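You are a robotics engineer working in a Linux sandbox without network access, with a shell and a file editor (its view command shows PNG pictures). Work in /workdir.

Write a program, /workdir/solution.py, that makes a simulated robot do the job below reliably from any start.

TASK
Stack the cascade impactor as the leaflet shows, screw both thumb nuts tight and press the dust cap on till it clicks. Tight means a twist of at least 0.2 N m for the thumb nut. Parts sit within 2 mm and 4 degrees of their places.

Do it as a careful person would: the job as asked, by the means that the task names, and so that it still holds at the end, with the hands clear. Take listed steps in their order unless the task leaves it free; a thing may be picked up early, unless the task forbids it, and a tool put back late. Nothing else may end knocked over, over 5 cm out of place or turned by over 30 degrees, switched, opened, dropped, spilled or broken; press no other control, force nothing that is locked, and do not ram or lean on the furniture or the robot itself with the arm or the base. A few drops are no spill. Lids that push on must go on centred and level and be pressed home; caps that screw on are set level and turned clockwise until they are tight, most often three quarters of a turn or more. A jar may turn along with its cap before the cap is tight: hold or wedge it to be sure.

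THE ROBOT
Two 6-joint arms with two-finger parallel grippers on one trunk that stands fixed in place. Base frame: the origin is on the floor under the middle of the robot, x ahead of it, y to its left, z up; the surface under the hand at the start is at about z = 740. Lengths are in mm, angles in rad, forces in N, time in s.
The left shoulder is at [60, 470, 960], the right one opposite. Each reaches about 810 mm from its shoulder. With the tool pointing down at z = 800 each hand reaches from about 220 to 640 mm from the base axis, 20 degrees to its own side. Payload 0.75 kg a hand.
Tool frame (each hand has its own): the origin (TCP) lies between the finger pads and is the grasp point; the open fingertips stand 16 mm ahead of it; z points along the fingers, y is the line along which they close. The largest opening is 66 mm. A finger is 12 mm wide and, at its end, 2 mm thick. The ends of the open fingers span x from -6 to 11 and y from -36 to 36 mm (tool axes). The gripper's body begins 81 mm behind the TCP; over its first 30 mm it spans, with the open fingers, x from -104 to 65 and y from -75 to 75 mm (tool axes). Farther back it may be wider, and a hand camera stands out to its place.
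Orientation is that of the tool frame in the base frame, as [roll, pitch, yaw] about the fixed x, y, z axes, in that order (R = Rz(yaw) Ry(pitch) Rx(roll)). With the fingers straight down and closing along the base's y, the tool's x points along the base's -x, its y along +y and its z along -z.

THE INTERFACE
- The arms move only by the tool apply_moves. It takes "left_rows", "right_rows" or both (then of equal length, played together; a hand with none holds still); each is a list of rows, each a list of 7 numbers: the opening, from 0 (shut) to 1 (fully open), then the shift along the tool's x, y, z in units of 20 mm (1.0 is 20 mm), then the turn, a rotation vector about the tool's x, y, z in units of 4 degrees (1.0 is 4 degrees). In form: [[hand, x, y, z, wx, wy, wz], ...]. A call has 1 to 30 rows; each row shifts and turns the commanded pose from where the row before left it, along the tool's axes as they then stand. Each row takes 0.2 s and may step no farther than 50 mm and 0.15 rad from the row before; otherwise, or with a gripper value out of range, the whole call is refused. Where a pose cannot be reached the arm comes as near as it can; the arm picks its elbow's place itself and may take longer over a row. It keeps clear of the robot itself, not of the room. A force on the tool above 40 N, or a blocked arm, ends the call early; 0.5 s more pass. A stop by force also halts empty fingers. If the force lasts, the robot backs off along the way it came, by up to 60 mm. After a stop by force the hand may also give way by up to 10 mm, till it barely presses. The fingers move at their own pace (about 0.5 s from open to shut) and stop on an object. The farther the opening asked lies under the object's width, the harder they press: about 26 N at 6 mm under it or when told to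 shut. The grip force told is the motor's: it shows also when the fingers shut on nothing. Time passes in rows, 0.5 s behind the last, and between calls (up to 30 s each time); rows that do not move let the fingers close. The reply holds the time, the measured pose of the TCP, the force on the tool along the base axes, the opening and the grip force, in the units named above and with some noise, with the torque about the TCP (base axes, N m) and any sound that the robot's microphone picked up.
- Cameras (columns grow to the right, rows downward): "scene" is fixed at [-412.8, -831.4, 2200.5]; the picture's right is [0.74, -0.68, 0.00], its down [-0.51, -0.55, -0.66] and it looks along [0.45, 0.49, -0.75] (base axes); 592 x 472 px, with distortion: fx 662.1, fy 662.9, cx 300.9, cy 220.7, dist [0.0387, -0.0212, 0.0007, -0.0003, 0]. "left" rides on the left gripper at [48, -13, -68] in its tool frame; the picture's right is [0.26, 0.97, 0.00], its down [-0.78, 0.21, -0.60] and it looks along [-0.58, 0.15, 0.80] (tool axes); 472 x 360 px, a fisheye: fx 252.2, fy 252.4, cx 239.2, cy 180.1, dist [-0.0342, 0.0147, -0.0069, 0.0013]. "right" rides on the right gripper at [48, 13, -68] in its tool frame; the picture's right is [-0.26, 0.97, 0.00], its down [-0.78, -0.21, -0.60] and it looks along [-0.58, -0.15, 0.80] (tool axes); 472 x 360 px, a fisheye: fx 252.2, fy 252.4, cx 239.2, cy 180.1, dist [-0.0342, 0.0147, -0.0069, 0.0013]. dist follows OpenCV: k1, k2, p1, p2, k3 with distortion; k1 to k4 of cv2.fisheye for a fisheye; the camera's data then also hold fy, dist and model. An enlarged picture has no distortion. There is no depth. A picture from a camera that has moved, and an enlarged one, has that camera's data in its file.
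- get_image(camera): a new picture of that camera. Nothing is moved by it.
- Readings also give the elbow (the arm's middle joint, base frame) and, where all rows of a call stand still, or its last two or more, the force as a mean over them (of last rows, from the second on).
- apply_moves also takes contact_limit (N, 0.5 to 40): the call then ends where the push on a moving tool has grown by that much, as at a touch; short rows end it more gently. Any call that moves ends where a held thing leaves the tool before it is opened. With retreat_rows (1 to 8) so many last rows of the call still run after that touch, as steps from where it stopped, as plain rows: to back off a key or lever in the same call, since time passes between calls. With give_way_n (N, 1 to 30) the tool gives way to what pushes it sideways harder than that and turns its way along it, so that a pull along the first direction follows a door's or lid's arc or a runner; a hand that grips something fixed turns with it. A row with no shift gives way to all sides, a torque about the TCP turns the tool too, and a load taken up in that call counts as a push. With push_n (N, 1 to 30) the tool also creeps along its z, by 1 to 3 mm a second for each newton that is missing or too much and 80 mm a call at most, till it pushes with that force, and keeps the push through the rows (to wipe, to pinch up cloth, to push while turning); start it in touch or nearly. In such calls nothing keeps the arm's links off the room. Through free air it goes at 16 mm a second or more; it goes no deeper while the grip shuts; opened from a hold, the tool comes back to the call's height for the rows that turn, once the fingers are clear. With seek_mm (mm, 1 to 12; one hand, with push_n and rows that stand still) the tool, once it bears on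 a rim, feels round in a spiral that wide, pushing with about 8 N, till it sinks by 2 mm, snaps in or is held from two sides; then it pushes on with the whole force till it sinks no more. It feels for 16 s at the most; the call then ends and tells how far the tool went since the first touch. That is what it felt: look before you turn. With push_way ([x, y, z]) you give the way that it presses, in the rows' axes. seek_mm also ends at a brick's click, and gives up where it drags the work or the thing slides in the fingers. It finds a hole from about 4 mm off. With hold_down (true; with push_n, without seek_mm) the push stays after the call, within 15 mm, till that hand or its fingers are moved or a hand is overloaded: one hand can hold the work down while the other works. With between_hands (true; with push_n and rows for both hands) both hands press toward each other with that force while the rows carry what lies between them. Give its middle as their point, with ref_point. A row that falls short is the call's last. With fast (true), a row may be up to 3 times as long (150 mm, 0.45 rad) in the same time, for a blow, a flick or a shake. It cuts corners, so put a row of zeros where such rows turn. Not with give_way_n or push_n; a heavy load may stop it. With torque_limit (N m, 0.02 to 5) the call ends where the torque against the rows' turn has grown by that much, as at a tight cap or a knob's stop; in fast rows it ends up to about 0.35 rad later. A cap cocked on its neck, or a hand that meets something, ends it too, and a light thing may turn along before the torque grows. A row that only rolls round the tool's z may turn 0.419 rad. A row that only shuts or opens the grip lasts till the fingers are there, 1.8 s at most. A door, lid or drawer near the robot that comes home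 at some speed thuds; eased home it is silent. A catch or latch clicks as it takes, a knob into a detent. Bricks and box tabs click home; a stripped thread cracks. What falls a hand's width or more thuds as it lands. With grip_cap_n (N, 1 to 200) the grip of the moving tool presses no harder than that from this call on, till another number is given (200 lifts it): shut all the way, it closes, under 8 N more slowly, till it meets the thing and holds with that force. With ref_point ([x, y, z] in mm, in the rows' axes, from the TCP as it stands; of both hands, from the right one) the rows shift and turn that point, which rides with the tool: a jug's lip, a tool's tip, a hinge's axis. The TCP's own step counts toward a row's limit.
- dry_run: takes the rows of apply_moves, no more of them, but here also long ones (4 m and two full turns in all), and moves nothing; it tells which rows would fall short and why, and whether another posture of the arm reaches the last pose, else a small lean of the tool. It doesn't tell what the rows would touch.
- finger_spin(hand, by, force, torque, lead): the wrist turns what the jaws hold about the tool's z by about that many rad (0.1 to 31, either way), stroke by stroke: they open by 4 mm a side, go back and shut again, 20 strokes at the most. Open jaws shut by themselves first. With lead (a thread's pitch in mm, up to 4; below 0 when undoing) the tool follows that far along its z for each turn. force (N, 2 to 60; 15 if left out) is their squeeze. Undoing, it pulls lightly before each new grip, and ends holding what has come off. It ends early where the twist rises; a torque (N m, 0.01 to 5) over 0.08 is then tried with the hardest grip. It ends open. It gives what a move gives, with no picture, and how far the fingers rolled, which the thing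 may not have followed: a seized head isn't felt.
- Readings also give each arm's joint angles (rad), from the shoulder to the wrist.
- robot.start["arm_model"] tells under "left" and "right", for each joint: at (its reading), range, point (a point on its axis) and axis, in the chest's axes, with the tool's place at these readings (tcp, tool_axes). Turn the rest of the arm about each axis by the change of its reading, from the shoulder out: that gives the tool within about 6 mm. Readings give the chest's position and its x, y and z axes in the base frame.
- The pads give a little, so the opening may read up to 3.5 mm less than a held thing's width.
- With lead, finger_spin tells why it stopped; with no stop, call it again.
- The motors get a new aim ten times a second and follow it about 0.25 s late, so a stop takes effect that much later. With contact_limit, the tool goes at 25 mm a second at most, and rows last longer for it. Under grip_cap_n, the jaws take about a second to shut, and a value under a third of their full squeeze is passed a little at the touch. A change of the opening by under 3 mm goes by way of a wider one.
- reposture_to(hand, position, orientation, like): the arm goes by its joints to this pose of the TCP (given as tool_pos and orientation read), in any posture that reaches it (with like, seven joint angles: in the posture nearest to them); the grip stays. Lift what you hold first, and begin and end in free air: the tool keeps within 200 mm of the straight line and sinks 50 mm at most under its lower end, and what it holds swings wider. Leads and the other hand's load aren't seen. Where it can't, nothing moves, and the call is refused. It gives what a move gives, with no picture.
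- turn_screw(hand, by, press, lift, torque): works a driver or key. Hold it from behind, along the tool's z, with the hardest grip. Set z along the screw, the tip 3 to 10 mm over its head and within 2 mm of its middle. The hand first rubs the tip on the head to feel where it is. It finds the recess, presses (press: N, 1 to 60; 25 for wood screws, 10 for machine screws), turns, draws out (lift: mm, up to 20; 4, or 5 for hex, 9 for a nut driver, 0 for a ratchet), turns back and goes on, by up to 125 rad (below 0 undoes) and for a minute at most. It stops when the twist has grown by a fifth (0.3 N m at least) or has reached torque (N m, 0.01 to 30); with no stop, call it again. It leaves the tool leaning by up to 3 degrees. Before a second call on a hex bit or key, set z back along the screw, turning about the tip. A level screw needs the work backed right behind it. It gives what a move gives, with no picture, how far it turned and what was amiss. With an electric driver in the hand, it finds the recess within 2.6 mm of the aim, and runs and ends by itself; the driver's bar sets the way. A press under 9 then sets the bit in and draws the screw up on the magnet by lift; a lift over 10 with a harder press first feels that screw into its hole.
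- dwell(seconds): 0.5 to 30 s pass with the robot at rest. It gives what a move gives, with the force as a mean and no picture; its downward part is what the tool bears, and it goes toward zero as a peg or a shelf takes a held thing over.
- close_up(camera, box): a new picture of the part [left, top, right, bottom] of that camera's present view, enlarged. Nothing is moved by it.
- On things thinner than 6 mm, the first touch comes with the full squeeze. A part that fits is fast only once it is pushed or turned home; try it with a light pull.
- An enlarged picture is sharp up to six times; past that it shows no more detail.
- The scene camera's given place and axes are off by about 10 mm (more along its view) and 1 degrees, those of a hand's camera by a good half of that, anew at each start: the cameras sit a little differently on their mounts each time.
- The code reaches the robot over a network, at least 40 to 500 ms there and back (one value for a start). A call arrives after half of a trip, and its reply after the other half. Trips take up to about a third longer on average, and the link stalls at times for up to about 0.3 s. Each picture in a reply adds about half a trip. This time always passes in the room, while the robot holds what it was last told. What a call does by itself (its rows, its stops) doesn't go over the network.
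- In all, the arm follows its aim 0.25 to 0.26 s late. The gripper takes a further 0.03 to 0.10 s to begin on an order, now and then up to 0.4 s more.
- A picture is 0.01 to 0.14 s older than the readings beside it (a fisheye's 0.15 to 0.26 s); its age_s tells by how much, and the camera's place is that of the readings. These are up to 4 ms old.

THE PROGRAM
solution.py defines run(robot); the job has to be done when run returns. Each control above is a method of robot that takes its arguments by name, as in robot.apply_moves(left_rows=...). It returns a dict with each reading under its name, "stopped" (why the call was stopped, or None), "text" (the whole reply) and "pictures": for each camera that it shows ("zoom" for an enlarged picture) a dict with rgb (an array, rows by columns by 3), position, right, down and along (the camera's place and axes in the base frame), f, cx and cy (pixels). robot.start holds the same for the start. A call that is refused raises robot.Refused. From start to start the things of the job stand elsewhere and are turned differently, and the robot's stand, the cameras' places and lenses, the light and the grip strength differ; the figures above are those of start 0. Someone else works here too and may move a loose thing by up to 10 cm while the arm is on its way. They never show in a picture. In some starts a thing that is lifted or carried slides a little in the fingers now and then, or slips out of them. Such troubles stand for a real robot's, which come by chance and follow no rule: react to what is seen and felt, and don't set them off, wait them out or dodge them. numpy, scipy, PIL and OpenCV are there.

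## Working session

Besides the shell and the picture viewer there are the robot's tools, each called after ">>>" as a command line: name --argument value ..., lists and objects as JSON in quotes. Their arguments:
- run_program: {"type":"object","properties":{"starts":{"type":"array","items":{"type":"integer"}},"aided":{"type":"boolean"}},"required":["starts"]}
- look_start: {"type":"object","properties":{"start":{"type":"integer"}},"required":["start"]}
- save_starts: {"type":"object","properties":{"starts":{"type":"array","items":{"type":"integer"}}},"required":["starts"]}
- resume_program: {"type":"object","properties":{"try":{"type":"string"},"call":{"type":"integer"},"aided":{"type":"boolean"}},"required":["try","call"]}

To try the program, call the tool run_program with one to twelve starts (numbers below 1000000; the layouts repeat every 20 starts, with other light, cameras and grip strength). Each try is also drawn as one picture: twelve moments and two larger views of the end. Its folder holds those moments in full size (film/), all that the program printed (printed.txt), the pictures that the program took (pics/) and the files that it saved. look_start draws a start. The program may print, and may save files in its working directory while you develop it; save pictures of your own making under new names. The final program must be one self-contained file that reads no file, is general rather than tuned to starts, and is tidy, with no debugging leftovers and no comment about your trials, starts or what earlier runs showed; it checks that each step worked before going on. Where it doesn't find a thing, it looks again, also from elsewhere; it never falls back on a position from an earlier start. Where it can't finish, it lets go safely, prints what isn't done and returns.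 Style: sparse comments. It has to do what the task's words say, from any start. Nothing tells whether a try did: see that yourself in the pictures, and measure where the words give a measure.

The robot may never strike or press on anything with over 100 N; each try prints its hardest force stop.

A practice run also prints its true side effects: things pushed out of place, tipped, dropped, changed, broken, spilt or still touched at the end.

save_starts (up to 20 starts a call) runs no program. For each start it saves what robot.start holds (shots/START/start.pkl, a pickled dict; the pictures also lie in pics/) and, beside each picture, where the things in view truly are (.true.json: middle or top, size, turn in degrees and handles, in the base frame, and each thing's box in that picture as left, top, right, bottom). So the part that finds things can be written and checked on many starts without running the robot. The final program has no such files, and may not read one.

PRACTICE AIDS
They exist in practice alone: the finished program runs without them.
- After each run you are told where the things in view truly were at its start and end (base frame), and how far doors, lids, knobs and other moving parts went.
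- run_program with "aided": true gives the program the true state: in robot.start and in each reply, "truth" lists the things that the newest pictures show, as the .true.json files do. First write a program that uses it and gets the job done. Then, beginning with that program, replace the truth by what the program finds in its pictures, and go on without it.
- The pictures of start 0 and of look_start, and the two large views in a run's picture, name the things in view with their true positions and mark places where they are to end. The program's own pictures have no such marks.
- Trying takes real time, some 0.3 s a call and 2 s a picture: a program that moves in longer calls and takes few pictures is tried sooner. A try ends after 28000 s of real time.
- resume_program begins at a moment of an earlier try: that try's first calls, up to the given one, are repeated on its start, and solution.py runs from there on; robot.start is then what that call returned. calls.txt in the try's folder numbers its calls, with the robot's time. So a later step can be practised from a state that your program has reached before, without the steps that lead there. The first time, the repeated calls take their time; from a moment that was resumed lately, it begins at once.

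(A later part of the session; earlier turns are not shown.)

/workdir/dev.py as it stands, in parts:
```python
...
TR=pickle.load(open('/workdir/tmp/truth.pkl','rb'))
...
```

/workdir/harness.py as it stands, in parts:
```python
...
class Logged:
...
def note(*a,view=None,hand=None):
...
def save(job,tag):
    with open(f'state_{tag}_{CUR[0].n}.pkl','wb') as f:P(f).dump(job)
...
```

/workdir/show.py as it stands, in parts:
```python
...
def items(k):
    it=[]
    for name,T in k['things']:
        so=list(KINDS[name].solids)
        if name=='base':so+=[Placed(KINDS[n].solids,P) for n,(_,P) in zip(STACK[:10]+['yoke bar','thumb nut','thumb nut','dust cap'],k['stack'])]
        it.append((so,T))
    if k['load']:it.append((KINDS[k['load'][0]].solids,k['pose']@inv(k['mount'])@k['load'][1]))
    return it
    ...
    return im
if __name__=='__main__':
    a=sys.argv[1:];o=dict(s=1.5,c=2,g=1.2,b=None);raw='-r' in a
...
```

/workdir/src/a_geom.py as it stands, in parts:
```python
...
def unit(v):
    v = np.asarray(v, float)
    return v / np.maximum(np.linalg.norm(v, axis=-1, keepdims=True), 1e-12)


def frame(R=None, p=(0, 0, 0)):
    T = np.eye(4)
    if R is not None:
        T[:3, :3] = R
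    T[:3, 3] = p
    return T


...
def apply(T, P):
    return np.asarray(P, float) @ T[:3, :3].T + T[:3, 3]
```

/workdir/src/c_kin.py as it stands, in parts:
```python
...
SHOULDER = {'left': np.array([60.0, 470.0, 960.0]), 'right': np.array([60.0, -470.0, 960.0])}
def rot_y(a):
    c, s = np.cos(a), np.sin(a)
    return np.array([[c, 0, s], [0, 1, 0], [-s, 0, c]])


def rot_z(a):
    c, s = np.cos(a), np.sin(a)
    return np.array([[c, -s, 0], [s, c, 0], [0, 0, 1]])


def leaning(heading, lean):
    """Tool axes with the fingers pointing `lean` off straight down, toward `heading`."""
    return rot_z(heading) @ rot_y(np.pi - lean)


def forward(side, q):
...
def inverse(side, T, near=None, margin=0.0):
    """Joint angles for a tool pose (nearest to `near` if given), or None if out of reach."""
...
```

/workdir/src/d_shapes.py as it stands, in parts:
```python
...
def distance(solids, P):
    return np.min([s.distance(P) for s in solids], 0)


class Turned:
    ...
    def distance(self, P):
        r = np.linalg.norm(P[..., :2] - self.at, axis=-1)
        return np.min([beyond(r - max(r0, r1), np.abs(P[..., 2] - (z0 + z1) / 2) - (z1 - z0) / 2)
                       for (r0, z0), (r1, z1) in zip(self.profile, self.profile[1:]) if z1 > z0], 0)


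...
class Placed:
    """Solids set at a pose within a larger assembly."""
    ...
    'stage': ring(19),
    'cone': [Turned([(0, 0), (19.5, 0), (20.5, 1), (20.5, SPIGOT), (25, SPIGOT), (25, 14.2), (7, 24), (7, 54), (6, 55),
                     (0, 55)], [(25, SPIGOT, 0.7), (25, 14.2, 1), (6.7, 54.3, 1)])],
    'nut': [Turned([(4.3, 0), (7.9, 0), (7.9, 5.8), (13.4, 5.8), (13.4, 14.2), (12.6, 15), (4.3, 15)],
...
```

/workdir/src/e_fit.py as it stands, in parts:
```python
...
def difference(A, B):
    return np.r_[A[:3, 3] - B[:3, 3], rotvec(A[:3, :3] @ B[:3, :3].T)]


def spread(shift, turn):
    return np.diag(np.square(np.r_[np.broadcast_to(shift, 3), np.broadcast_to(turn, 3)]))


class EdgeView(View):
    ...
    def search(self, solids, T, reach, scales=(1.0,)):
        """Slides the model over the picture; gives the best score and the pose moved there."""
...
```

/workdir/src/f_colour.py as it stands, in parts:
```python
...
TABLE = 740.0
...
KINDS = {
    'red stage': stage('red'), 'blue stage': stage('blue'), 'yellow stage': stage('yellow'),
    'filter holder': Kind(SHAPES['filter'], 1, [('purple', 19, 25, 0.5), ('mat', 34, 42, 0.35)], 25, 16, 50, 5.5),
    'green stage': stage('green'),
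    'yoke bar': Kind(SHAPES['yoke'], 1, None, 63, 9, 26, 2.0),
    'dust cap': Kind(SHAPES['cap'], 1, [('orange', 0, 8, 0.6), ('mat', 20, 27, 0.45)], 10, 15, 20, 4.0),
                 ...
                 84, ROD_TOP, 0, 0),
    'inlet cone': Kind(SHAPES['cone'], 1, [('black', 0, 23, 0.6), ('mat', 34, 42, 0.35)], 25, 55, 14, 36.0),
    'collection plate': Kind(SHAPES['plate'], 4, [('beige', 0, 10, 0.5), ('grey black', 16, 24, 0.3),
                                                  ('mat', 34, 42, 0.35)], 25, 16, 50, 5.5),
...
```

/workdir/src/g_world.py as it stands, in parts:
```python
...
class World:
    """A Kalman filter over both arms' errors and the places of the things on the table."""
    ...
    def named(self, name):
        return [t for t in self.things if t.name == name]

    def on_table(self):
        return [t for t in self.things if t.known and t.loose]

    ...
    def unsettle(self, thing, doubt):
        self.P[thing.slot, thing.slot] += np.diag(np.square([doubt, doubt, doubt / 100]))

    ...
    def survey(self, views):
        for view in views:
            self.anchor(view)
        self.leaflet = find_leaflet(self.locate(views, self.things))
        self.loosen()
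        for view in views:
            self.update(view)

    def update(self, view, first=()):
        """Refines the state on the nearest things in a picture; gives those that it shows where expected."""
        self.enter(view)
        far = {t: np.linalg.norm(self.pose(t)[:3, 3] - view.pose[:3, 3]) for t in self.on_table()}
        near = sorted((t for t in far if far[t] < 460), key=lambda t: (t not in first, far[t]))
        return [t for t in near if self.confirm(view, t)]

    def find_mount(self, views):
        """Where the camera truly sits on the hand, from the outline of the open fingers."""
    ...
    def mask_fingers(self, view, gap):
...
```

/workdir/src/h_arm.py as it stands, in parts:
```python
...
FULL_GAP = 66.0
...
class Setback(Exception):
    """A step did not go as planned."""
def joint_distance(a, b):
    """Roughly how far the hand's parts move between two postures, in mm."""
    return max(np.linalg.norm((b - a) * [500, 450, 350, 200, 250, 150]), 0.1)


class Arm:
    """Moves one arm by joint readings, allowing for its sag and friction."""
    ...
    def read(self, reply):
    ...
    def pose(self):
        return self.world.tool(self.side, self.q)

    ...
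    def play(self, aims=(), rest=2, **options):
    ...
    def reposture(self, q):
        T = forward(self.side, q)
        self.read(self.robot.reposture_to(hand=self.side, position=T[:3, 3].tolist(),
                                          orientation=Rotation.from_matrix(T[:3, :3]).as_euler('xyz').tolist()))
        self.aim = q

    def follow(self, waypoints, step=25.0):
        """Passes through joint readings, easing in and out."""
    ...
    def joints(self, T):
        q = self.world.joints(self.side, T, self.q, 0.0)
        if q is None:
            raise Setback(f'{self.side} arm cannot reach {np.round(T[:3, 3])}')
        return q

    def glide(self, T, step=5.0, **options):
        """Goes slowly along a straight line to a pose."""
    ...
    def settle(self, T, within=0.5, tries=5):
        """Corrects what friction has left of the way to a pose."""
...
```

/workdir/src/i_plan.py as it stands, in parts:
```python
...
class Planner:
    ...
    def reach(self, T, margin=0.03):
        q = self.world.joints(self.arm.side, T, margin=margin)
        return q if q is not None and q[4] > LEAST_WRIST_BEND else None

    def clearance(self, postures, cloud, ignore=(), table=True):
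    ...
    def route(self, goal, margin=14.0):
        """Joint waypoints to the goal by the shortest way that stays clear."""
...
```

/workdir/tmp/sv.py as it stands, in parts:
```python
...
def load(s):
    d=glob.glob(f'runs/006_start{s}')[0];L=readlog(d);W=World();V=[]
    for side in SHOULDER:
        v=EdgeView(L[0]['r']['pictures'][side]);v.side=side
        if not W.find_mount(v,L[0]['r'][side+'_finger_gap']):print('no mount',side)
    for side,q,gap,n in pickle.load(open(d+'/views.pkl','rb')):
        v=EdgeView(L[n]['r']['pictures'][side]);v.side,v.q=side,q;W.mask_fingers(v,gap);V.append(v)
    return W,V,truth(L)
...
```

View /workdir/tmp/a.png

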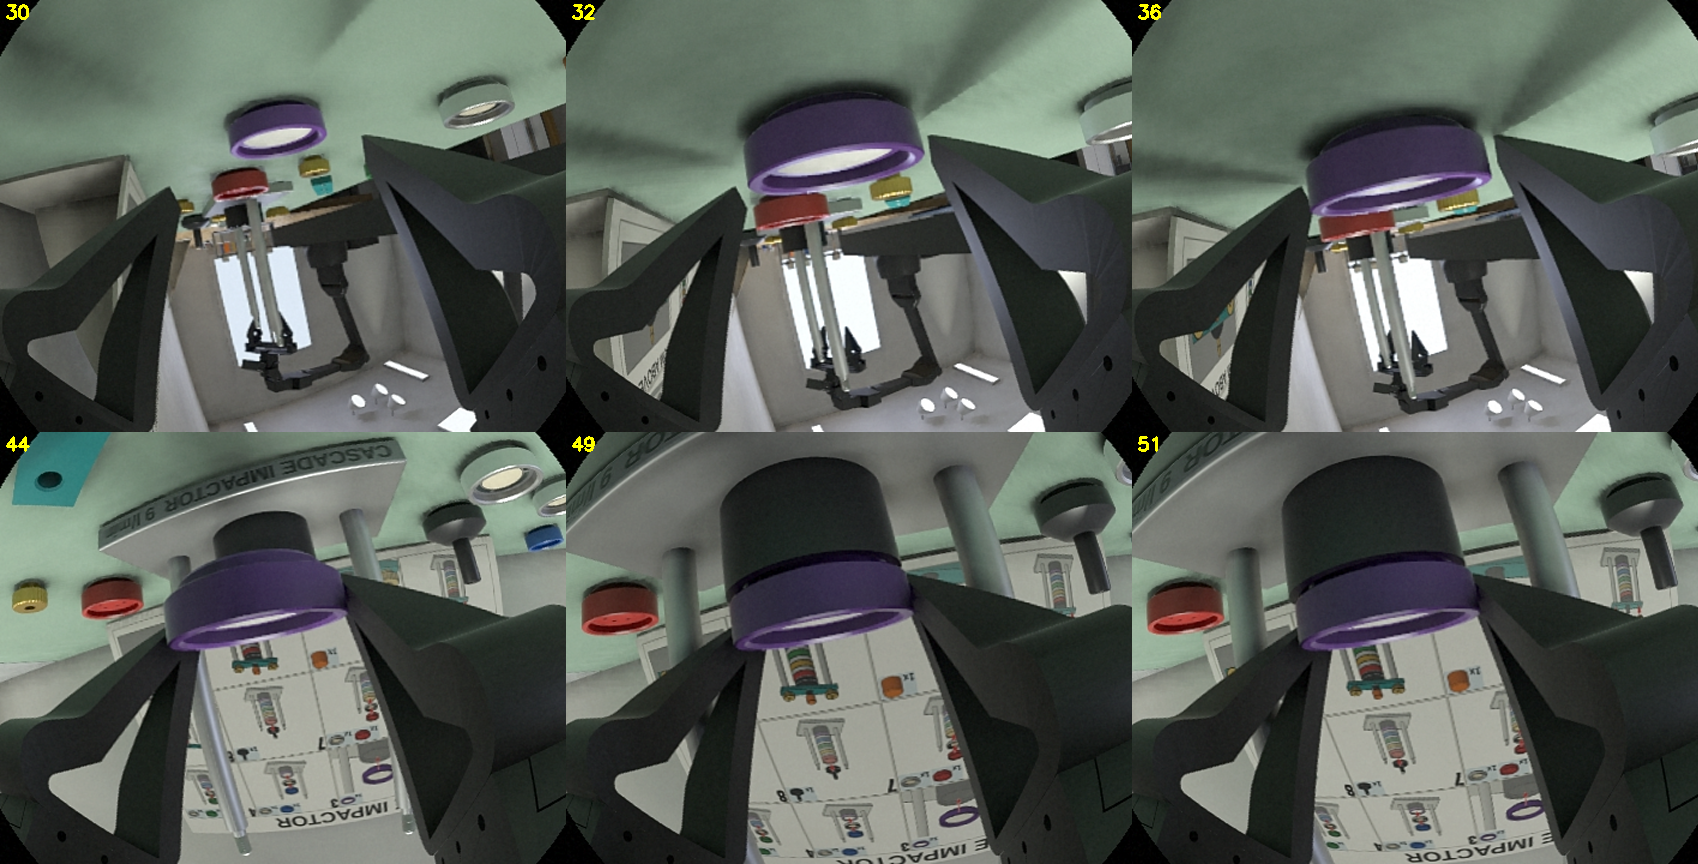

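```bash
cd /workdir && cat > src/j_hand.py <<'E'
from i_plan import *
from harness import note  # dev

PAD = np.array([3.7, 0.0, 8.0])
Grasp = namedtuple('Grasp', 'cost hand heading lean q')


def grip_pose(kind, place, heading, lean):
    R = leaning(heading, lean)
    lowest = min((R @ (x, 0, FINGERTIP))[2] for x in FINGER[0, 1:3])
    return frame(R, place + np.r_[-(R @ PAD)[:2], kind.tip_height - lowest])


def backed(T, back, up):
    """A tool pose drawn back against its heading, and raised."""
    return frame(T[:3, :3], T[:3, 3] - back * unit(np.cross(T[:3, 1], UP)) + up * UP)


def hover(T, scale=1.0):
    return backed(T, 60 * scale * max(-T[2, 0], 0), 42 * scale * -T[2, 2])


def tilt(T):
    return np.arccos(np.clip(T[2, 2], -1, 1))


def yaw_of(T):
    return np.arctan2(T[1, 0], T[0, 0])


def cheapest(options):
    return sorted((o for o in options if o.cost < np.inf), key=lambda o: o.cost)


class Hand(Planner):
    """One arm with its camera: looks, picks and sets down."""

    def look(self, *first):
        arm, world = self.arm, self.world
        view = self.view = arm.look()
        world.mask_fingers(view, arm.gap)
        if arm.load:
            arm.grip = self.between_fingers(arm.load, arm.grip)
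            view.carried.append((arm.load.solids, inv(world.mount[arm.side]) @ arm.grip))
        before = arm.pose  # dev
        seen = world.update(view, first)
        note('look', arm.side, [t.name for t in first if t not in seen], len(seen), difference(arm.pose, before) * [1, 1, 1, 1e3, 1e3, 1e3], view=view, hand=self)  # dev
        return all(t in seen for t in first)

    def between_fingers(self, thing, expected):
        """Where the last picture shows a thing in the tool's frame, though it may have slid or pivoted."""
        view, solids = self.view, thing.solids
        view.pose, view.blockers = self.world.mount[view.side], view.carried[:1]
        pivots = [frame(rot_y(a), PAD) @ frame(None, -PAD) @ expected for a in np.radians(np.arange(-30, 31, 3))]
        starts = sorted((view.search(solids, T, 16, (0.94, 0.97, 1.0, 1.03, 1.06)) for T in pivots), key=lambda s: -s[0])
        fits = [view.fit(solids, T, spread(2.0, 0.04), widths=(3, 2, 1.5, 1, 1))
                for T in (expected, starts[0][1], starts[1][1])]
        fit = max(fits, key=lambda f: f.match + 0.03 * (f is fits[0]))
        note('load', [round(f.match, 2) for f in fits], difference(fit.pose, expected) * [1, 1, 1, 57.3, 57.3, 57.3], self.arm.gap)  # dev
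        return fit.pose if fit.match > 0.3 else expected

    def travel(self, T):
        goal = self.reach(T, 0.0)
        if goal is None:
            raise Setback(f'{self.arm.side} arm cannot reach {np.round(T[:3, 3])}')
        self.arm.follow(self.route(goal), 18.0 if self.arm.load else 28.0)

    def park(self):
        if joint_distance(self.arm.q, self.arm.rest) > 30:
            self.arm.follow(self.route(self.arm.rest), 28.0)

    def rate(self, poses, cloud, ignore=(), least=3.0):
        """What it costs to pass through these poses (infinite if out of reach or too tight), and the first posture."""
        postures = [self.reach(T) for T in poses]
        if any(q is None for q in postures):
            return np.inf, None
        room = self.clearance(np.linspace(postures[0], postures[-1], 4), cloud, ignore, table=False)
        if room < least:
            return np.inf, None
        strain = max(0.2 * abs(q[3]) + 0.1 * abs(q[5]) + 3 * max(0.7 - q[4], 0) + 3 * max(0.9 - q[2], 0)
                     + 2 * max(q[2] - 2.4, 0) for q in postures)
        return 10 / min(room, 20) + strain, postures[0]

    def grasps(self, thing, T, lean):
        """Ways to take or leave a thing that stands on the table at this pose."""
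        headings = np.radians(np.arange(-180, 180, 10))
        if thing.name == 'yoke bar':
            headings = yaw_of(T) + np.array([0, np.pi])
        cloud, found = self.cloud(self.wide(thing)), []
        for heading in headings:
            G = grip_pose(thing.kind, T[:3, 3], heading, lean)
            cost, q = self.rate([hover(G, 1.3), backed(G, 0, 36), G], cloud, [thing], 5.0)
            found.append(Grasp(cost, self, heading, lean, q))
        return cheapest(found)

    def wide(self, thing):
        return min(thing.kind.width + 20, FULL_GAP)

    def pick(self, thing, grasp):
        arm, world = self.arm, self.world

        def goal():
            return grip_pose(thing.kind, world.pose(thing)[:3, 3], grasp.heading, grasp.lean)

        arm.opening = self.wide(thing)
        self.travel(hover(goal(), 1.3))
        world.unsettle(thing, 1.5)
        if not self.look(thing):
            raise Setback(f'the {thing.name} is not where it was')
        arm.glide(backed(goal(), 0, 4), 7.0)
        if not self.look(thing):
            raise Setback(f'the {thing.name} is not between the fingers')
        arm.glide(goal())
        arm.settle(goal(), np.array([1.0, 1.0, 0.7]), 3)
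        note('at grip', difference(arm.pose, goal()) * [1, 1, 1, 1e3, 1e3, 1e3])  # dev
        self.close_on(thing, world.pose(thing))
        arm.glide(backed(arm.pose, 0, 36), 7.0)
        self.look()

    def close_on(self, thing, T):
        arm = self.arm
        arm.opening = thing.kind.width - 10
        arm.play(rest=2)
        if not -5 < arm.gap - thing.kind.width < 2:
            raise Setback(f'the fingers missed the {thing.name}')
        arm.load, arm.grip, thing.loose = thing, inv(arm.pose) @ T, False
        arm.grip[1, 3] = 0

    def carrying(self, T, grasp):
        """The tool pose that brings the load upright to this pose."""
        R, grip = leaning(grasp.heading, grasp.lean), self.arm.grip
        for _ in range(2):
            R = rot(np.cross(R @ grip[:3, 2], UP)) @ R
        if self.arm.load.name == 'yoke bar':
            x, y, _ = T[:3, :3].T @ R @ grip[:3, 0]
            R = rot_z(-np.arctan(y / x)) @ R
        return frame(R, T[:3, 3] - R @ grip[:3, 3])

    def release(self):
        self.arm.opening = self.arm.load.kind.width + 5
        self.arm.load = None
        self.arm.play(rest=2)
E
cat > src/k_job.py <<'E'
from j_hand import *

# Where each hand looks from: x, y outward, z, heading inward, lean.
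OUTLOOKS = [(380, 440, 1000, 1.5, -0.45), (420, 330, 1000, 1.2, -0.3), (300, 300, 1000, 1.6, -0.3),
            (410, 170, 1010, 1.4, -0.2), (310, 120, 1010, 1.6, -0.15), (360, 30, 1020, 1.5, 0.0)]
# A part's place on the base (along the rods' line, height) and how far above it the part first engages.
Step = namedtuple('Step', 'name along level entry')
STEPS = [Step('filter holder', 0, 35, SPIGOT), Step('collection plate', 0, 46, SPIGOT),
         Step('blue stage', 0, 57, SPIGOT), Step('collection plate', 0, 71, SPIGOT),
         Step('green stage', 0, 82, SPIGOT), Step('collection plate', 0, 96, SPIGOT),
         Step('yellow stage', 0, 107, SPIGOT), Step('collection plate', 0, 121, SPIGOT),
         Step('red stage', 0, 132, SPIGOT), Step('inlet cone', 0, 146, SPIGOT), Step('yoke bar', 0, 169.5, 31.5),
         Step('thumb nut', -ROD_OFFSET, 178.5, 10.5), Step('thumb nut', ROD_OFFSET, 178.5, 10.5),
         Step('dust cap', 0, 188, 13)]
Transfer = namedtuple('Transfer', 'cost thing take put')


def swing(take, put):
    """How far a load tips on the way between two postures."""
    side = take.hand.arm.side
    upright = forward(side, take.q)[2, :3]
    return np.arccos(min(forward(side, (take.q + put.q) / 2)[2, :3] @ upright, 1))


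def transfers(thing, takes, puts):
    return [Transfer(take.cost + put.cost + 8 * swing(take, put) + joint_distance(take.q, put.q) / 400, thing, take, put)
            for take in takes for put in puts]


class Job:
    def __init__(self, robot):
        self.robot, self.world = robot, World()
        self.hands = [Hand(Arm(side, robot, self.world)) for side in SHOULDER]
        self.done = 0

    def prepare(self):
        for hand in self.hands:
            hand.arm.reposture(hand.arm.rest)
        views = []
        for hand in self.hands:
            arm, own = hand.arm, []
            for x, y, z, heading, lean in OUTLOOKS:
                arm.follow([inverse(arm.side, frame(leaning(-heading * arm.outward, lean), (x, y * arm.outward, z)))], 35.0)
                own.append(arm.look())
            arm.follow([arm.rest], 35.0)
            self.world.find_mount(own)
            views += own
        for view in views:
            self.world.mask_fingers(view, view.gap)
        self.world.survey(views)

    def seat(self, step):
        return self.world.pose(self.world.base) @ frame(None, (step.along, 0, step.level))

    def approach(self, G, step):
        """Rings come in between the rods; the other parts from above."""
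        return backed(G, 60 * (step.entry == SPIGOT), step.entry + 12)

    def deliveries(self, hand, step, lean):
        kind, seat = KINDS[step.name], self.seat(step)
        if step.entry == SPIGOT:
            turns = [side + skew for side in (-90, 90) for skew in (0, -5, 5, -10, 10, -15, 15)]
        else:
            turns = range(0, 360, 180 if step.name == 'yoke bar' else 10)
        cloud, found = hand.cloud(kind.width + 5), []
        for heading in yaw_of(seat) + np.radians(turns):
            G = grip_pose(kind, seat[:3, 3], heading, lean)
            cost, q = hand.rate([self.approach(G, step), backed(G, 0, step.entry + 8), G], cloud, least=1.5)
            found.append(Grasp(cost, hand, heading, lean, q))
        return cheapest(found)[:4]

    def ways_in(self, step):
        leans = (45, 50, 55) if step.entry == SPIGOT else (0, 15, 30, 45)
        found = [self.deliveries(hand, step, lean) for hand in self.hands for lean in np.radians(leans)]
        return [puts for puts in found if puts]

    def direct(self, thing, T, ways):
        return cheapest(t for puts in ways for t in transfers(thing, puts[0].hand.grasps(thing, T, puts[0].lean), puts))[:1]

    def free_spots(self, thing):
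        """Poses on the mat with room around them, nearest to the thing first."""
        world = self.world
        P = np.array([(x, y, TABLE + 7) for x in np.arange(260, world.leaflet[0, 3] - 50, 20) for y in range(-360, 361, 20)])
        room = np.min([distance(t.solids, apply(inv(world.pose(t)), P)) for t in world.on_table() if t is not thing], 0)
        room = np.minimum(room, world.leaflet[0, 3] - P[:, 0]) - thing.kind.radius
        merit = np.where(room > 12, 6 * np.minimum(room, 45) - np.linalg.norm(P - world.pose(thing)[:3, 3], axis=1), -np.inf)
        while merit.max() > -np.inf:
            x, y, _ = P[merit.argmax()]
            merit[np.linalg.norm(P[:, :2] - (x, y), axis=1) < 45] = -np.inf
            for yaw in np.radians((0, 45, 90, 135) if thing.name == 'yoke bar' else (0,)):
                yield frame(rot_z(yaw), (x, y, TABLE))

    def relay(self, thing, ways, limit):
        """A move across the table that leaves the thing better placed for going in."""
        takes = [hand.grasps(thing, self.world.pose(thing), lean)[:6]
                 for hand in self.hands for lean in np.radians((0, 25, 45))]
        found = []
        for spot in self.free_spots(thing):
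            for onward in self.direct(thing, spot, ways):
                if onward.cost < limit:
                    moves = cheapest(t for options in takes if options
                                     for t in transfers(thing, options, options[0].hand.grasps(thing, spot, options[0].lean)))
                    found += [(onward.cost + move.cost / 2, move, spot) for move in moves[:1]]
            if len(found) >= 4:
                break
        return min(found, key=lambda f: f[0])[1:] if found else None

    def take(self, transfer):
        hand = transfer.take.hand
        for other in self.hands:
            if other is not hand:
                other.park()
        note('==', transfer.thing.name, hand.arm.side, np.array([transfer.cost, transfer.take.cost, transfer.put.cost]), np.degrees([transfer.take.heading, transfer.put.heading, transfer.put.lean, swing(transfer.take, transfer.put)]))  # dev
        hand.pick(transfer.thing, transfer.take)
        return hand

    def set_down(self, put, spot):
        hand, arm, thing = put.hand, put.hand.arm, put.hand.arm.load
        hand.travel(backed(hand.carrying(spot, put), 0, 36))
        hand.look()
        arm.glide(backed(hand.carrying(spot, put), 0, -1))
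        self.world.put(thing, arm.pose @ arm.grip, 3.0)
        thing.loose = True
        hand.release()
        arm.glide(hover(arm.pose, 1.3), 7.0)
        hand.look(thing)

    def fetch(self, step):
        """Picks up a part for this step, handing it on over the table where that helps."""
        world, ways = self.world, self.ways_in(step)
        things = [t for t in world.named(step.name) if t in world.on_table()]
        plans = cheapest(t for thing in things for t in self.direct(thing, world.pose(thing), ways))
        limit = plans[0].cost - 5 if plans else np.inf
        if ways and limit > min(puts[0].cost for puts in ways) + 2:
            for thing in things:
                relay = self.relay(thing, ways, limit)
                if relay:
                    self.take(relay[0])
                    self.set_down(relay[0].put, relay[1])
                    plans = self.direct(thing, world.pose(thing), self.ways_in(step))
                    break
        if not plans:
            raise Setback(f'no way to bring the {step.name} to its place')
        self.take(plans[0])
        return plans[0].put

    def watch_base(self, hand):
        self.world.unsettle(self.world.base, 0.7)
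        if not hand.look(self.world.base):
            note('BASE NOT SEEN')  # dev

    def insert(self, step, put):
        hand, arm, thing = put.hand, put.hand.arm, put.hand.arm.load

        def goal(up):
            return backed(hand.carrying(self.seat(step), put), 0, up)

        def miss():  # dev
            return difference(arm.pose, goal(0)) * [1, 1, 1, 1e3, 1e3, 1e3]  # dev

        hand.travel(self.approach(goal(0), step))
        self.watch_base(hand)
        arm.glide(goal(step.entry + 6), 6.0)
        self.watch_base(hand)
        arm.glide(goal(step.entry + 1.5))
        arm.settle(goal(step.entry + 1.5), np.array([0.6, 0.6, 2.0]))
        self.watch_base(hand)
        note('above', miss(), arm.force)  # dev
        arm.glide(goal(-0.5), 2.0)
        self.watch_base(hand)
        note('down', miss(), arm.force)  # dev
        away = self.approach(goal(0), step)
        hand.release()
        self.world.base.solids.append(Placed(thing.solids, frame(None, (step.along, 0, step.level))))
        self.watch_base(hand)
        T = inv(self.seat(step)) @ arm.pose @ hand.between_fingers(thing, inv(arm.pose) @ self.seat(step))
        note('seat', T[:3, 3], np.degrees(T[:2, 2]))  # dev
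        arm.glide(away, 8.0)
        self.watch_base(hand)
E
python - <<'E'
s=open('/workdir/src/f_colour.py').read()
s=s.replace("('mat', 34, 42, 0.35)], 25, 55, 14, 36.0)","('mat', 34, 42, 0.35)], 25, 55, 50, 5.0)")
open('/workdir/src/f_colour.py','w').write(s)
s=open('/workdir/show.py').read()
s=s.replace("zip(STACK[:10]+['yoke bar','thumb nut','thumb nut','dust cap'],k['stack'])","zip([s.name for s in STEPS],k['stack'])")
open('/workdir/show.py','w').write(s)
E
cat > tmp/pl.py <<'E'
# offline planning test on true layouts
import sys,time;sys.path.insert(0,'/workdir')
from dev import *
from k_job import *
class Fake:
    def __init__(s,k):s.start=pickle.load(open(f'/workdir/shots/{k}/start.pkl','rb'))
def make(k,seed=0):
    job=Job(Fake(k));W=job.world;free=list(W.things);np.random.default_rng(seed).shuffle(free)
    for u in TR[k]:
        T=frame(rot_z(np.radians(u['yaw'])),(*u['centre'][:2],TABLE))
        if u['name']=='leaflet':W.leaflet=T@frame(rot_z(np.pi/2))@frame(None,(-57.5,0,0));continue
        t=[t for t in free if t.name.split()[-1]==u['name'].split()[-1]][0];free.remove(t);W.put(t,T,1)
    return job
if __name__=='__main__':
  for k in map(int,sys.argv[1:]):
    job=make(k);W=job.world;out=[];t0=time.time()
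    for step in STEPS:
        ways=job.ways_in(step);things=[t for t in W.named(step.name) if t in W.on_table()]
        if not things:out.append('none');continue
        plans=cheapest(t for thing in things for t in job.direct(thing,W.pose(thing),ways));tag=''
        limit=plans[0].cost-5 if plans else np.inf
        if ways and limit>min(p[0].cost for p in ways)+2:
            for thing in things:
                r=job.relay(thing,ways,limit)
                if r:
                    tag=f'[{limit+5:.0f}>{r[0].take.hand.arm.side[0]}{r[0].cost:.0f}]';W.put(thing,r[1],1);plans=job.direct(thing,W.pose(thing),job.ways_in(step));break
        if plans:
            p=plans[0];out.append(f'{tag}{p.take.hand.arm.side[0].upper()}{np.degrees(p.put.lean):.0f}:{p.cost:.0f}/{p.put.cost:.0f}/s{np.degrees(swing(p.take,p.put)):.0f}');t=p.thing
        else:out.append(f'FAIL{len(ways)}');t=things[0]
        t.loose=False;W.base.solids.append(Placed(t.solids,frame(None,(step.along,0,step.level))))
    print(k,W.x[W.base.slot].round(1),' '.join(out),round(time.time()-t0),flush=True)
E
export OMP_NUM_THREADS=1; (python tmp/pl.py 0 1 2 3 4 5 6 7 8 9 > tmp/o1.txt 2>&1 & python tmp/pl.py 10 11 12 13 14 15 16 17 18 19 > tmp/o2.txt 2>&1; wait); cat tmp/o1.txt tmp/o2.txt
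```

```text
0 [441.   63.   -1.5] R55:10/4/s13 R55:6/4/s5 R55:6/4/s6 L50:8/5/s0 L50:8/5/s3 L55:7/4/s7 L55:6/4/s1 [15>l2]L55:6/4/s4 [13>r2]R55:6/4/s5 L55:6/4/s2 [inf>r2]L0:10/8/s0 R45:6/2/s3 R30:5/2/s3 R45:4/2/s3 12
1 [396.  -98.   -0.2] R55:8/4/s8 L55:6/4/s2 R55:6/4/s0 L55:7/4/s8 L55:6/4/s3 R55:7/4/s2 [14>l2]L55:6/4/s2 [14>l2]L55:6/4/s2 R55:6/4/s1 L55:6/4/s1 [inf>r5]R0:9/7/s0 R15:3/2/s0 R15:4/2/s2 R0:3/2/s0 11
2 [378.   24.   -2.7] [inf>r7]L55:9/5/s2 L55:10/5/s10 [inf>r4]L55:8/5/s2 FAIL0 FAIL0 FAIL0 [inf>l3]R50:7/5/s1 [inf>l2]R55:7/4/s1 R55:6/4/s5 L45:8/5/s5 [inf>l4]L15:9/7/s1 R45:4/2/s1 R15:4/2/s1 L15:3/2/s0 12
3 [434.  -97.   -1.6] R50:7/5/s2 R55:7/4/s2 R55:7/4/s6 [16>l2]R55:6/4/s0 [inf>l3]R55:5/4/s0 [17>l2]R55:6/4/s0 [inf>l2]R55:5/4/s0 [inf>l2]R55:6/4/s0 R50:6/4/s3 L45:8/5/s11 FAIL2 R15:4/2/s1 R45:4/2/s0 R45:5/2/s4 15
4 [507.  -69.   -1.6] R55:6/4/s1 R55:6/4/s4 R55:8/4/s7 [inf>l3]R50:13/5/s36 [inf>l2]R50:13/5/s37 [inf>l3]R50:13/5/s35 [inf>l1]R55:6/4/s1 [inf>l2]R55:7/4/s1 R50:5/4/s1 R45:6/4/s1 FAIL0 R45:4/2/s1 R15:3/2/s0 R45:4/2/s1 11
5 [497.   -2.   -1.7] R55:6/4/s0 R55:6/4/s1 R55:7/4/s7 L55:6/4/s2 L55:6/4/s5 R55:6/4/s5 L55:6/4/s3 L55:7/4/s7 R55:6/4/s1 L45:6/4/s1 FAIL0 R45:5/2/s2 R30:4/2/s1 R45:4/2/s1 5
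6 [506.   61.    2.9] R55:7/4/s6 L55:6/4/s0 R55:8/4/s11 L55:6/4/s2 L55:5/4/s1 R55:7/4/s1 L55:5/4/s1 [17>l1]L55:6/4/s1 R50:7/4/s3 L55:6/4/s4 FAIL0 R45:7/3/s6 R45:5/2/s5 R45:4/2/s5 7
7 [422.   72.   -0.2] R50:9/6/s4 L55:6/4/s1 R55:7/4/s2 L55:7/4/s4 L50:8/5/s1 L55:6/4/s2 L55:6/4/s0 R55:7/5/s1 R50:7/4/s5 L55:7/4/s6 FAIL1 R30:5/2/s4 R45:6/2/s5 L15:3/2/s0 6
8 [415.  -28.    1.8] R55:9/4/s5 L55:6/4/s2 R55:6/4/s0 R55:6/4/s0 L55:6/4/s5 L55:7/4/s1 L55:8/4/s9 [15>l1]R55:6/4/s0 R45:6/4/s6 L55:6/4/s0 FAIL0 R15:3/2/s0 R30:5/2/s5 R15:4/2/s2 8
9 [403.  -23.    1.7] R55:7/4/s2 L55:7/4/s3 R55:6/4/s2 L55:6/4/s0 L55:6/4/s3 [16>l1]L55:6/4/s0 L55:6/4/s1 [18>r2]R55:8/4/s8 R50:7/4/s7 R45:6/4/s0 R0:11/8/s0 R0:4/2/s0 R30:5/2/s2 R15:4/2/s0 11
10 [460.  -80.   -1.6] R55:7/4/s4 R55:8/4/s4 R55:5/4/s1 [inf>l2]R55:6/4/s1 [14>l2]R55:6/4/s0 L55:7/5/s3 L55:8/5/s4 L55:8/5/s3 R45:6/4/s5 L55:8/5/s2 R0:9/8/s0 L30:3/2/s1 R15:4/2/s1 R15:4/2/s3 7
11 [393.  -24.   -1.2] R55:6/4/s2 R55:7/4/s0 [17>r2]R55:6/4/s3 L50:8/5/s2 [12>l3]L55:6/4/s0 L55:7/4/s6 L55:7/4/s6 [15>l1]L55:7/4/s3 R50:7/4/s8 L45:7/4/s4 R0:10/8/s0 R30:4/2/s0 R45:5/2/s3 R15:5/2/s7 10
12 [423.  -27.    3.1] R55:7/4/s6 R55:7/4/s2 R55:6/4/s2 L55:7/4/s3 L55:6/4/s4 L55:6/4/s1 L55:6/4/s1 L55:7/4/s9 L50:5/4/s1 [12>l2]L45:6/4/s0 FAIL0 R45:4/2/s0 R15:4/2/s0 R15:4/2/s0 7
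13 [410.   20.   -1.6] R55:6/4/s0 L55:6/4/s1 R55:6/4/s2 L55:6/4/s1 L55:6/4/s7 L55:6/4/s4 L55:7/4/s3 R55:7/4/s6 R45:7/4/s7 L55:7/4/s6 [inf>r2]L30:9/7/s2 R45:4/2/s0 FAIL7 R45:5/2/s10 18
14 [404.  26.  -1.] R55:8/5/s2 R55:7/5/s2 R50:10/6/s11 L50:9/6/s2 L55:7/4/s5 L55:9/5/s8 FAIL4 [15>l2]L55:7/5/s3 R55:7/5/s6 L45:6/4/s2 FAIL0 L0:3/2/s0 L30:3/2/s0 R45:4/2/s1 13
15 [454.  -31.   -1.3] R55:6/4/s1 R55:6/4/s1 R55:6/4/s2 [inf>l2]R50:14/5/s37 L55:7/5/s4 L55:7/5/s2 L55:6/5/s0 L55:8/5/s1 [13>r1]R50:6/4/s2 L45:9/5/s8 FAIL0 R45:4/2/s1 R30:4/2/s0 L45:4/2/s2 10
16 [ 423.  -100.     0.4] R55:7/4/s0 [16>l2]R55:7/4/s2 R55:5/4/s1 [16>l2]R55:6/4/s1 [inf>l2]R55:6/4/s1 [16>r4]R55:6/4/s1 [inf>l3]R55:7/4/s2 [inf>l2]R50:15/5/s44 R50:5/4/s2 L45:8/5/s4 [inf>l2]R0:9/7/s0 R0:4/2/s0 R45:4/2/s1 R0:3/2/s0 14
17 [479.  -62.   -1.6] R50:7/5/s2 R55:6/4/s1 R55:7/4/s2 R55:6/4/s0 L55:6/4/s4 L55:8/4/s7 L55:7/4/s2 L55:7/5/s8 R50:6/4/s6 L55:6/4/s2 FAIL0 L45:4/2/s1 R15:4/2/s0 R45:4/2/s1 5
18 [517.    1.   -1.5] R55:6/4/s4 R55:6/4/s2 R50:8/5/s1 L55:6/4/s4 L55:6/4/s7 L55:6/4/s3 L55:7/4/s1 L55:6/4/s1 R50:6/4/s0 L55:6/4/s1 FAIL0 L45:4/2/s0 R45:5/2/s0 R45:4/2/s3 4
19 [434.  -11.   -1.5] R55:6/4/s1 L55:6/4/s2 R55:6/4/s2 L55:6/4/s4 L55:7/4/s6 R55:6/4/s5 [16>l3]L55:6/4/s1 L55:10/4/s14 R55:6/4/s3 L55:6/4/s0 FAIL0 L30:3/2/s0 R15:4/2/s1 FAIL6 18
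```

```bash
cd /workdir && python - <<'E'
s=open('src/d_shapes.py').read()
s=s.replace("""(25, 14.2), (7, 24), (7, 54), (6, 55),
                     (0, 55)], [(25""","""(25, 14.2), (19, 17.5), (13, 20.7),
                     (7, 24), (7, 54), (6, 55), (0, 55)], [(25""")
open('src/d_shapes.py','w').write(s)
s=open('src/j_hand.py').read()
s=s.replace("""        room = self.clearance(np.linspace(postures[0], postures[-1], 4), cloud, ignore, table=False)
        if room < least:
            return np.inf, None
""","""        room = [self.clearance([q], cloud, ignore, table=False) for q in (*postures, (postures[0] + postures[-1]) / 2)]
        if min(room) < least:
            return np.inf, None
""").replace("return 10 / min(room, 20) + strain","return np.sum(6 / np.minimum(room, 20) - 0.3) + strain")
open('src/j_hand.py','w').write(s)
E
cat > tmp/q.py <<'E'
import sys;sys.path.insert(0,'/workdir/tmp')
from pl import *
for k,name in ((13,'thumb nut'),(19,'thumb nut'),(14,'yellow stage')):
    job=make(k);W=job.world
    print(k,W.leaflet[:2,3],[(t.name[:4],*W.x[t.slot][:2].astype(int).tolist()) for t in W.things])
    for t in W.named(name):
        print(W.x[t.slot],[[len(h.grasps(t,W.pose(t),np.radians(l))) for l in (-30,-15,0,15,25,35,45,55)] for h in job.hands])
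job=make(2);W=job.world;print(W.leaflet[:2,3])
for step in STEPS[:9:2]:
  for h in job.hands:
    seat=job.seat(step)
    for lean in (40,45,55):
        o=[]
        for skew in (-15,-10,-5,0,5,10,15):
            G=grip_pose(KINDS[step.name],seat[:3,3],yaw_of(seat)+np.radians(skew+(90 if h.arm.side=='left' else -90)),np.radians(lean))
            qs=[W.joints(h.arm.side,T,np.zeros(6)) for T in (job.approach(G,step),backed(G,0,13))]
            o.append('None' if any(q is None for q in qs) else f'{qs[0][4]:.2f},{qs[1][4]:.2f}/{h.clearance(qs,h.cloud(55),table=False):.0f}')
        if h.arm.side=='left' or lean==45:print(step.level,h.arm.side,lean,*o)
E
export OMP_NUM_THREADS=1; python tmp/q.py
```

```text
13 [525.5  20. ] [('red ', 285, -121), ('blue', 440, -105), ('yell', 529, 314), ('filt', 447, -222), ('gree', 282, 240), ('yoke', 292, 11), ('dust', 313, -346), ('base', 410, 20), ('inle', 462, 154), ('coll', 369, 333), ('coll', 418, 238), ('coll', 335, -272), ('coll', 391, 157), ('thum', 380, -134), ('thum', 488, -11)]
[ 380.   -134.      1.54] [[3, 0, 0, 0, 0, 2, 2, 0], [14, 31, 30, 32, 21, 14, 16, 5]]
[488.   -11.    -0.66] [[0, 0, 0, 0, 0, 0, 0, 0], [0, 0, 0, 0, 0, 0, 0, 0]]
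19 [575.5  20. ] [('red ', 495, -161), ('blue', 375, -145), ('yell', 631, 298), ('filt', 503, -318), ('gree', 480, 117), ('yoke', 319, 18), ('dust', 513, 28), ('base', 434, -11), ('inle', 499, 224), ('coll', 404, 207), ('coll', 385, 299), ('coll', 351, -288), ('coll', 536, 311), ('thum', 291, -198), ('thum', 303, -120)]
[ 291.   -198.      0.42] [[0, 0, 0, 0, 0, 0, 1, 1], [22, 22, 35, 28, 23, 20, 17, 6]]
[ 303.   -120.      1.41] [[6, 5, 0, 6, 11, 6, 3, 1], [18, 23, 34, 34, 28, 17, 12, 1]]
14 [525.5 -80. ] [('red ', 417, -317), ('blue', 286, -259), ('yell', 538, 175), ('filt', 537, -419), ('gree', 291, 248), ('yoke', 295, -80), ('dust', 424, -92), ('base', 404, 26), ('inle', 492, 256), ('coll', 305, 156), ('coll', 414, 166), ('coll', 445, -219), ('coll', 247, 61), ('thum', 347, -126), ('thum', 241, -45)]
[538.   175.     2.98] [[6, 0, 0, 0, 0, 0, 0, 0], [0, 0, 0, 0, 0, 0, 0, 0]]
[475.5  20. ]
35 left 40 -0.39,0.37/-1 -0.31,0.29/-4 -0.23,0.22/-4 -0.15,0.14/-1 -0.08,0.08/-4 -0.06,0.06/-4 -0.12,0.12/-1
35 left 45 -0.43,-0.38/-3 -0.36,-0.30/-5 -0.30,-0.23/-2 -0.25,-0.16/1 -0.22,-0.10/-2 -0.21,-0.09/-5 -0.23,-0.13/-3
35 left 55 -0.62,-0.52/-5 -0.58,-0.48/-1 -0.55,-0.43/1 -0.53,-0.41/4 -0.52,-0.39/1 -0.52,-0.39/-1 -0.52,-0.40/-5
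35 right 45 0.79,0.75/-3 0.88,0.83/-5 0.97,0.92/-2 1.06,1.01/-10 1.16,1.10/-18 1.27,1.20/-24 1.38,1.29/-35
57 left 40 0.40,0.40/-1 0.32,0.32/-4 0.23,0.25/-4 0.15,0.18/-1 0.06,0.13/-4 0.03,0.12/-4 0.11,0.16/-1
57 left 45 -0.43,0.39/-3 -0.35,-0.30/-5 -0.27,-0.22/-2 -0.20,-0.14/1 -0.15,-0.06/-2 -0.14,-0.04/-5 -0.18,-0.11/-3
57 left 55 -0.59,-0.50/-5 -0.54,-0.44/-1 -0.50,-0.39/1 -0.47,-0.36/4 -0.45,-0.33/1 -0.45,-0.33/-1 -0.46,-0.34/-5
57 right 45 0.81,0.77/-3 0.90,0.86/-5 1.00,0.95/-2 1.09,1.04/-4 1.19,1.13/-12 1.30,1.22/-19 1.41,1.32/-30
82 left 40 0.43,0.43/-1 0.35,0.36/-4 0.26,0.29/-4 0.18,0.23/-1 0.11,0.19/-4 0.09,0.18/-4 0.15,0.21/-1
82 left 45 -0.44,0.40/-3 -0.35,0.32/-5 -0.26,0.23/-2 -0.17,0.15/1 -0.09,0.07/-2 -0.07,0.04/-5 -0.14,0.12/-3
82 left 55 -0.57,-0.48/-5 -0.50,-0.41/-1 -0.44,-0.35/1 -0.40,-0.30/4 -0.37,-0.27/1 -0.37,-0.26/-1 -0.39,-0.29/-5
82 right 45 0.84,0.80/-3 0.93,0.89/-5 1.03,0.98/-2 1.13,1.07/1 1.23,1.16/-5 1.33,1.26/-12 1.44,1.36/-24
107 left 40 0.47,0.48/1 0.39,0.41/-2 0.30,0.34/-0 0.23,0.29/-0 0.17,0.26/-0 0.16,0.25/-2 0.20,0.27/1
107 left 45 0.46,0.43/-1 0.36,0.35/-1 0.27,0.26/-1 0.17,0.18/1 0.07,0.12/-1 0.03,0.11/-1 0.13,0.16/-1
107 left 55 -0.55,-0.47/-3 -0.47,-0.39/-1 -0.39,-0.31/1 -0.33,-0.25/4 -0.30,-0.20/1 -0.29,-0.20/-1 -0.32,-0.23/-3
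107 right 45 0.87,0.84/-1 0.97,0.93/-1 1.06,1.02/-1 1.16,1.11/1 1.26,1.20/-1 1.37,1.30/-6 1.48,1.40/-16
132 left 40 0.52,0.53/2 0.44,0.46/5 0.36,0.40/3 0.29,0.35/3 0.25,0.33/3 0.24,0.32/5 0.27,0.34/2
132 left 45 0.49,0.47/2 0.39,0.38/3 0.30,0.30/2 0.20,0.23/3 0.12,0.19/2 0.10,0.18/3 0.17,0.21/2
132 left 55 -0.54,-0.46/2 -0.44,-0.37/2 -0.35,-0.29/3 -0.27,-0.20/6 -0.22,-0.14/3 -0.20,-0.13/2 -0.25,-0.17/2
132 right 45 0.91,0.87/2 1.01,0.96/3 1.10,1.05/2 1.20,1.15/3 1.30,1.24/2 1.41,1.34/1 1.53,1.44/-5
```

```bash
cd /workdir
python - <<'E'
s=open('src/k_job.py').read()
s=s.replace("for hand in self.hands for lean in np.radians((0, 25, 45))]","for hand in self.hands for lean in np.radians((-30, 0, 25, 45))]")
s=s.replace("""        found = []
        for spot in self.free_spots(thing):
            for onward in self.direct(thing, spot, ways):
                if onward.cost < limit:
                    moves = cheapest(t for options in takes if options
                                     for t in transfers(thing, options, options[0].hand.grasps(thing, spot, options[0].lean)))
                    found += [(onward.cost + move.cost / 2, move, spot) for move in moves[:1]]
            if len(found) >= 4:
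                break
        return min(found, key=lambda f: f[0])[1:] if found else None
""","""        takes, best = [options for options in takes if options], None
        for spot in self.free_spots(thing):
            if not takes or limit < min(puts[0].cost for puts in ways) + 3.5:
                break
            for onward in self.direct(thing, spot, ways):
                if onward.cost < limit:
                    moves = cheapest(t for options in takes
                                     for t in transfers(thing, options, options[0].hand.grasps(thing, spot, options[0].lean)))
                    if moves:
                        best, limit = (moves[0], spot), onward.cost - 0.5
        return best
""")
s=s.replace("if ways and limit > min(puts[0].cost for puts in ways) + 2:","if ways:")
open('src/k_job.py','w').write(s)
s=open('src/j_hand.py').read()
s=s.replace("self.arm.load.kind.width + 5","self.arm.load.kind.width + 4")
open('src/j_hand.py','w').write(s)
s=open('src/k_job.py').read()
s=s.replace("hand.cloud(kind.width + 5)","hand.cloud(kind.width + 4)")
open('src/k_job.py','w').write(s)
E
cat > solution.py <<'E'
import sys,glob;sys.path[:0]=['/workdir/src','/workdir']
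from harness import *
from k_job import *
def run(robot):
    robot=Logged(robot);job=Job(robot);job.prepare();save(job,0)
    for k,step in enumerate(STEPS[:11]):
        job.insert(step,job.fetch(step));save(job,k+1)
E
export OMP_NUM_THREADS=1; (python tmp/pl.py 2 3 4 5 6 > tmp/o1.txt 2>&1 & python tmp/pl.py 7 14 15 16 18 > tmp/o2.txt 2>&1; wait); cat tmp/o1.txt tmp/o2.txt
```

```text
2 [378.   24.   -2.7] [inf>r7]L55:8/5/s2 L55:9/5/s10 [inf>r3]L55:7/5/s2 FAIL0 FAIL0 FAIL0 [inf>l7]R50:9/6/s7 [inf>l5]R50:8/5/s8 R50:6/4/s1 L45:7/5/s4 [14>l4]L0:5/3/s0 R45:3/1/s1 R15:2/1/s1 L15:3/2/s0 12
3 [434.  -97.   -1.6] R55:6/4/s2 R55:6/4/s1 R55:7/4/s6 [15>l1]R50:7/5/s0 [inf>l1]R55:5/4/s1 [17>l1]R55:6/4/s0 [inf>l2]R55:5/4/s0 [inf>l0]R50:7/4/s1 R55:5/3/s4 L50:7/4/s11 FAIL5 R15:3/1/s1 R45:3/1/s0 R45:5/2/s4 15
4 [507.  -69.   -1.6] R55:5/4/s1 R55:6/4/s4 R55:8/4/s7 [inf>l1]R55:5/4/s0 [inf>l1]R55:5/4/s0 [inf>l1]R55:5/4/s0 [inf>l0]R55:6/4/s1 [inf>l1]R55:6/4/s1 R55:4/3/s2 R45:5/4/s1 R30:6/3/s1 R45:3/1/s1 R15:2/1/s1 R45:4/2/s1 14
5 [497.   -2.   -1.7] R55:6/4/s2 R55:5/4/s1 R55:6/4/s7 L55:5/4/s2 L55:6/4/s5 R55:6/4/s5 L55:5/4/s3 L55:6/4/s7 R55:5/3/s1 L45:5/4/s0 R30:6/4/s9 R45:4/2/s2 R45:3/1/s0 R45:4/2/s1 6
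6 [506.   61.    2.9] R55:7/4/s6 L55:5/4/s0 R55:7/4/s11 L55:6/4/s2 L55:5/4/s1 R55:6/4/s1 L55:5/4/s1 L50:8/4/s7 R55:6/3/s4 L55:5/3/s4 [inf>l1]L30:5/3/s1 R45:5/2/s6 R45:4/1/s5 R45:4/2/s5 7
7 [422.   72.   -0.2] R55:8/5/s6 L55:6/4/s1 R55:6/4/s2 L55:6/4/s4 L50:7/5/s0 L55:6/4/s2 L55:5/4/s0 R55:6/5/s1 R55:6/4/s5 L45:5/4/s5 FAIL4 R30:3/1/s4 R45:5/1/s5 L15:3/2/s0 8
14 [404.  26.  -1.] R55:7/5/s1 R55:6/5/s2 R50:9/6/s11 L50:8/6/s2 L55:6/4/s5 L55:9/5/s8 [inf>l1]L55:7/5/s6 [14>l1]L55:7/5/s7 R55:6/4/s6 L50:5/4/s0 L15:3/3/s0 L0:2/1/s0 L30:2/1/s0 R45:3/2/s1 14
15 [454.  -31.   -1.3] R55:6/4/s1 R55:6/4/s1 R55:5/4/s2 [inf>l3]R50:7/5/s1 L55:6/5/s4 L55:7/5/s2 L55:6/5/s0 L55:7/5/s1 R45:12/4/s37 L50:7/4/s3 R15:5/4/s0 R45:3/1/s1 R15:3/1/s2 L45:3/2/s2 11
16 [ 423.  -100.     0.4] R55:6/4/s0 [15>l0]R55:6/4/s2 R55:5/4/s1 [15>l1]R55:6/4/s1 [inf>l1]R55:5/4/s1 [15>l1]R55:7/4/s5 [inf>l2]R55:6/4/s2 [inf>l1]R50:6/4/s1 R55:4/3/s2 L45:7/4/s3 R30:4/3/s2 R0:3/1/s0 R45:3/1/s0 R0:2/1/s0 16
18 [517.    1.   -1.5] R55:6/4/s4 R55:5/4/s2 R50:6/5/s1 L55:6/4/s4 L55:6/4/s7 L55:5/4/s3 L55:6/4/s1 L55:6/4/s1 R55:4/3/s1 L55:5/3/s1 L45:5/3/s2 L45:3/1/s0 R45:3/1/s0 R45:4/2/s3 6
```

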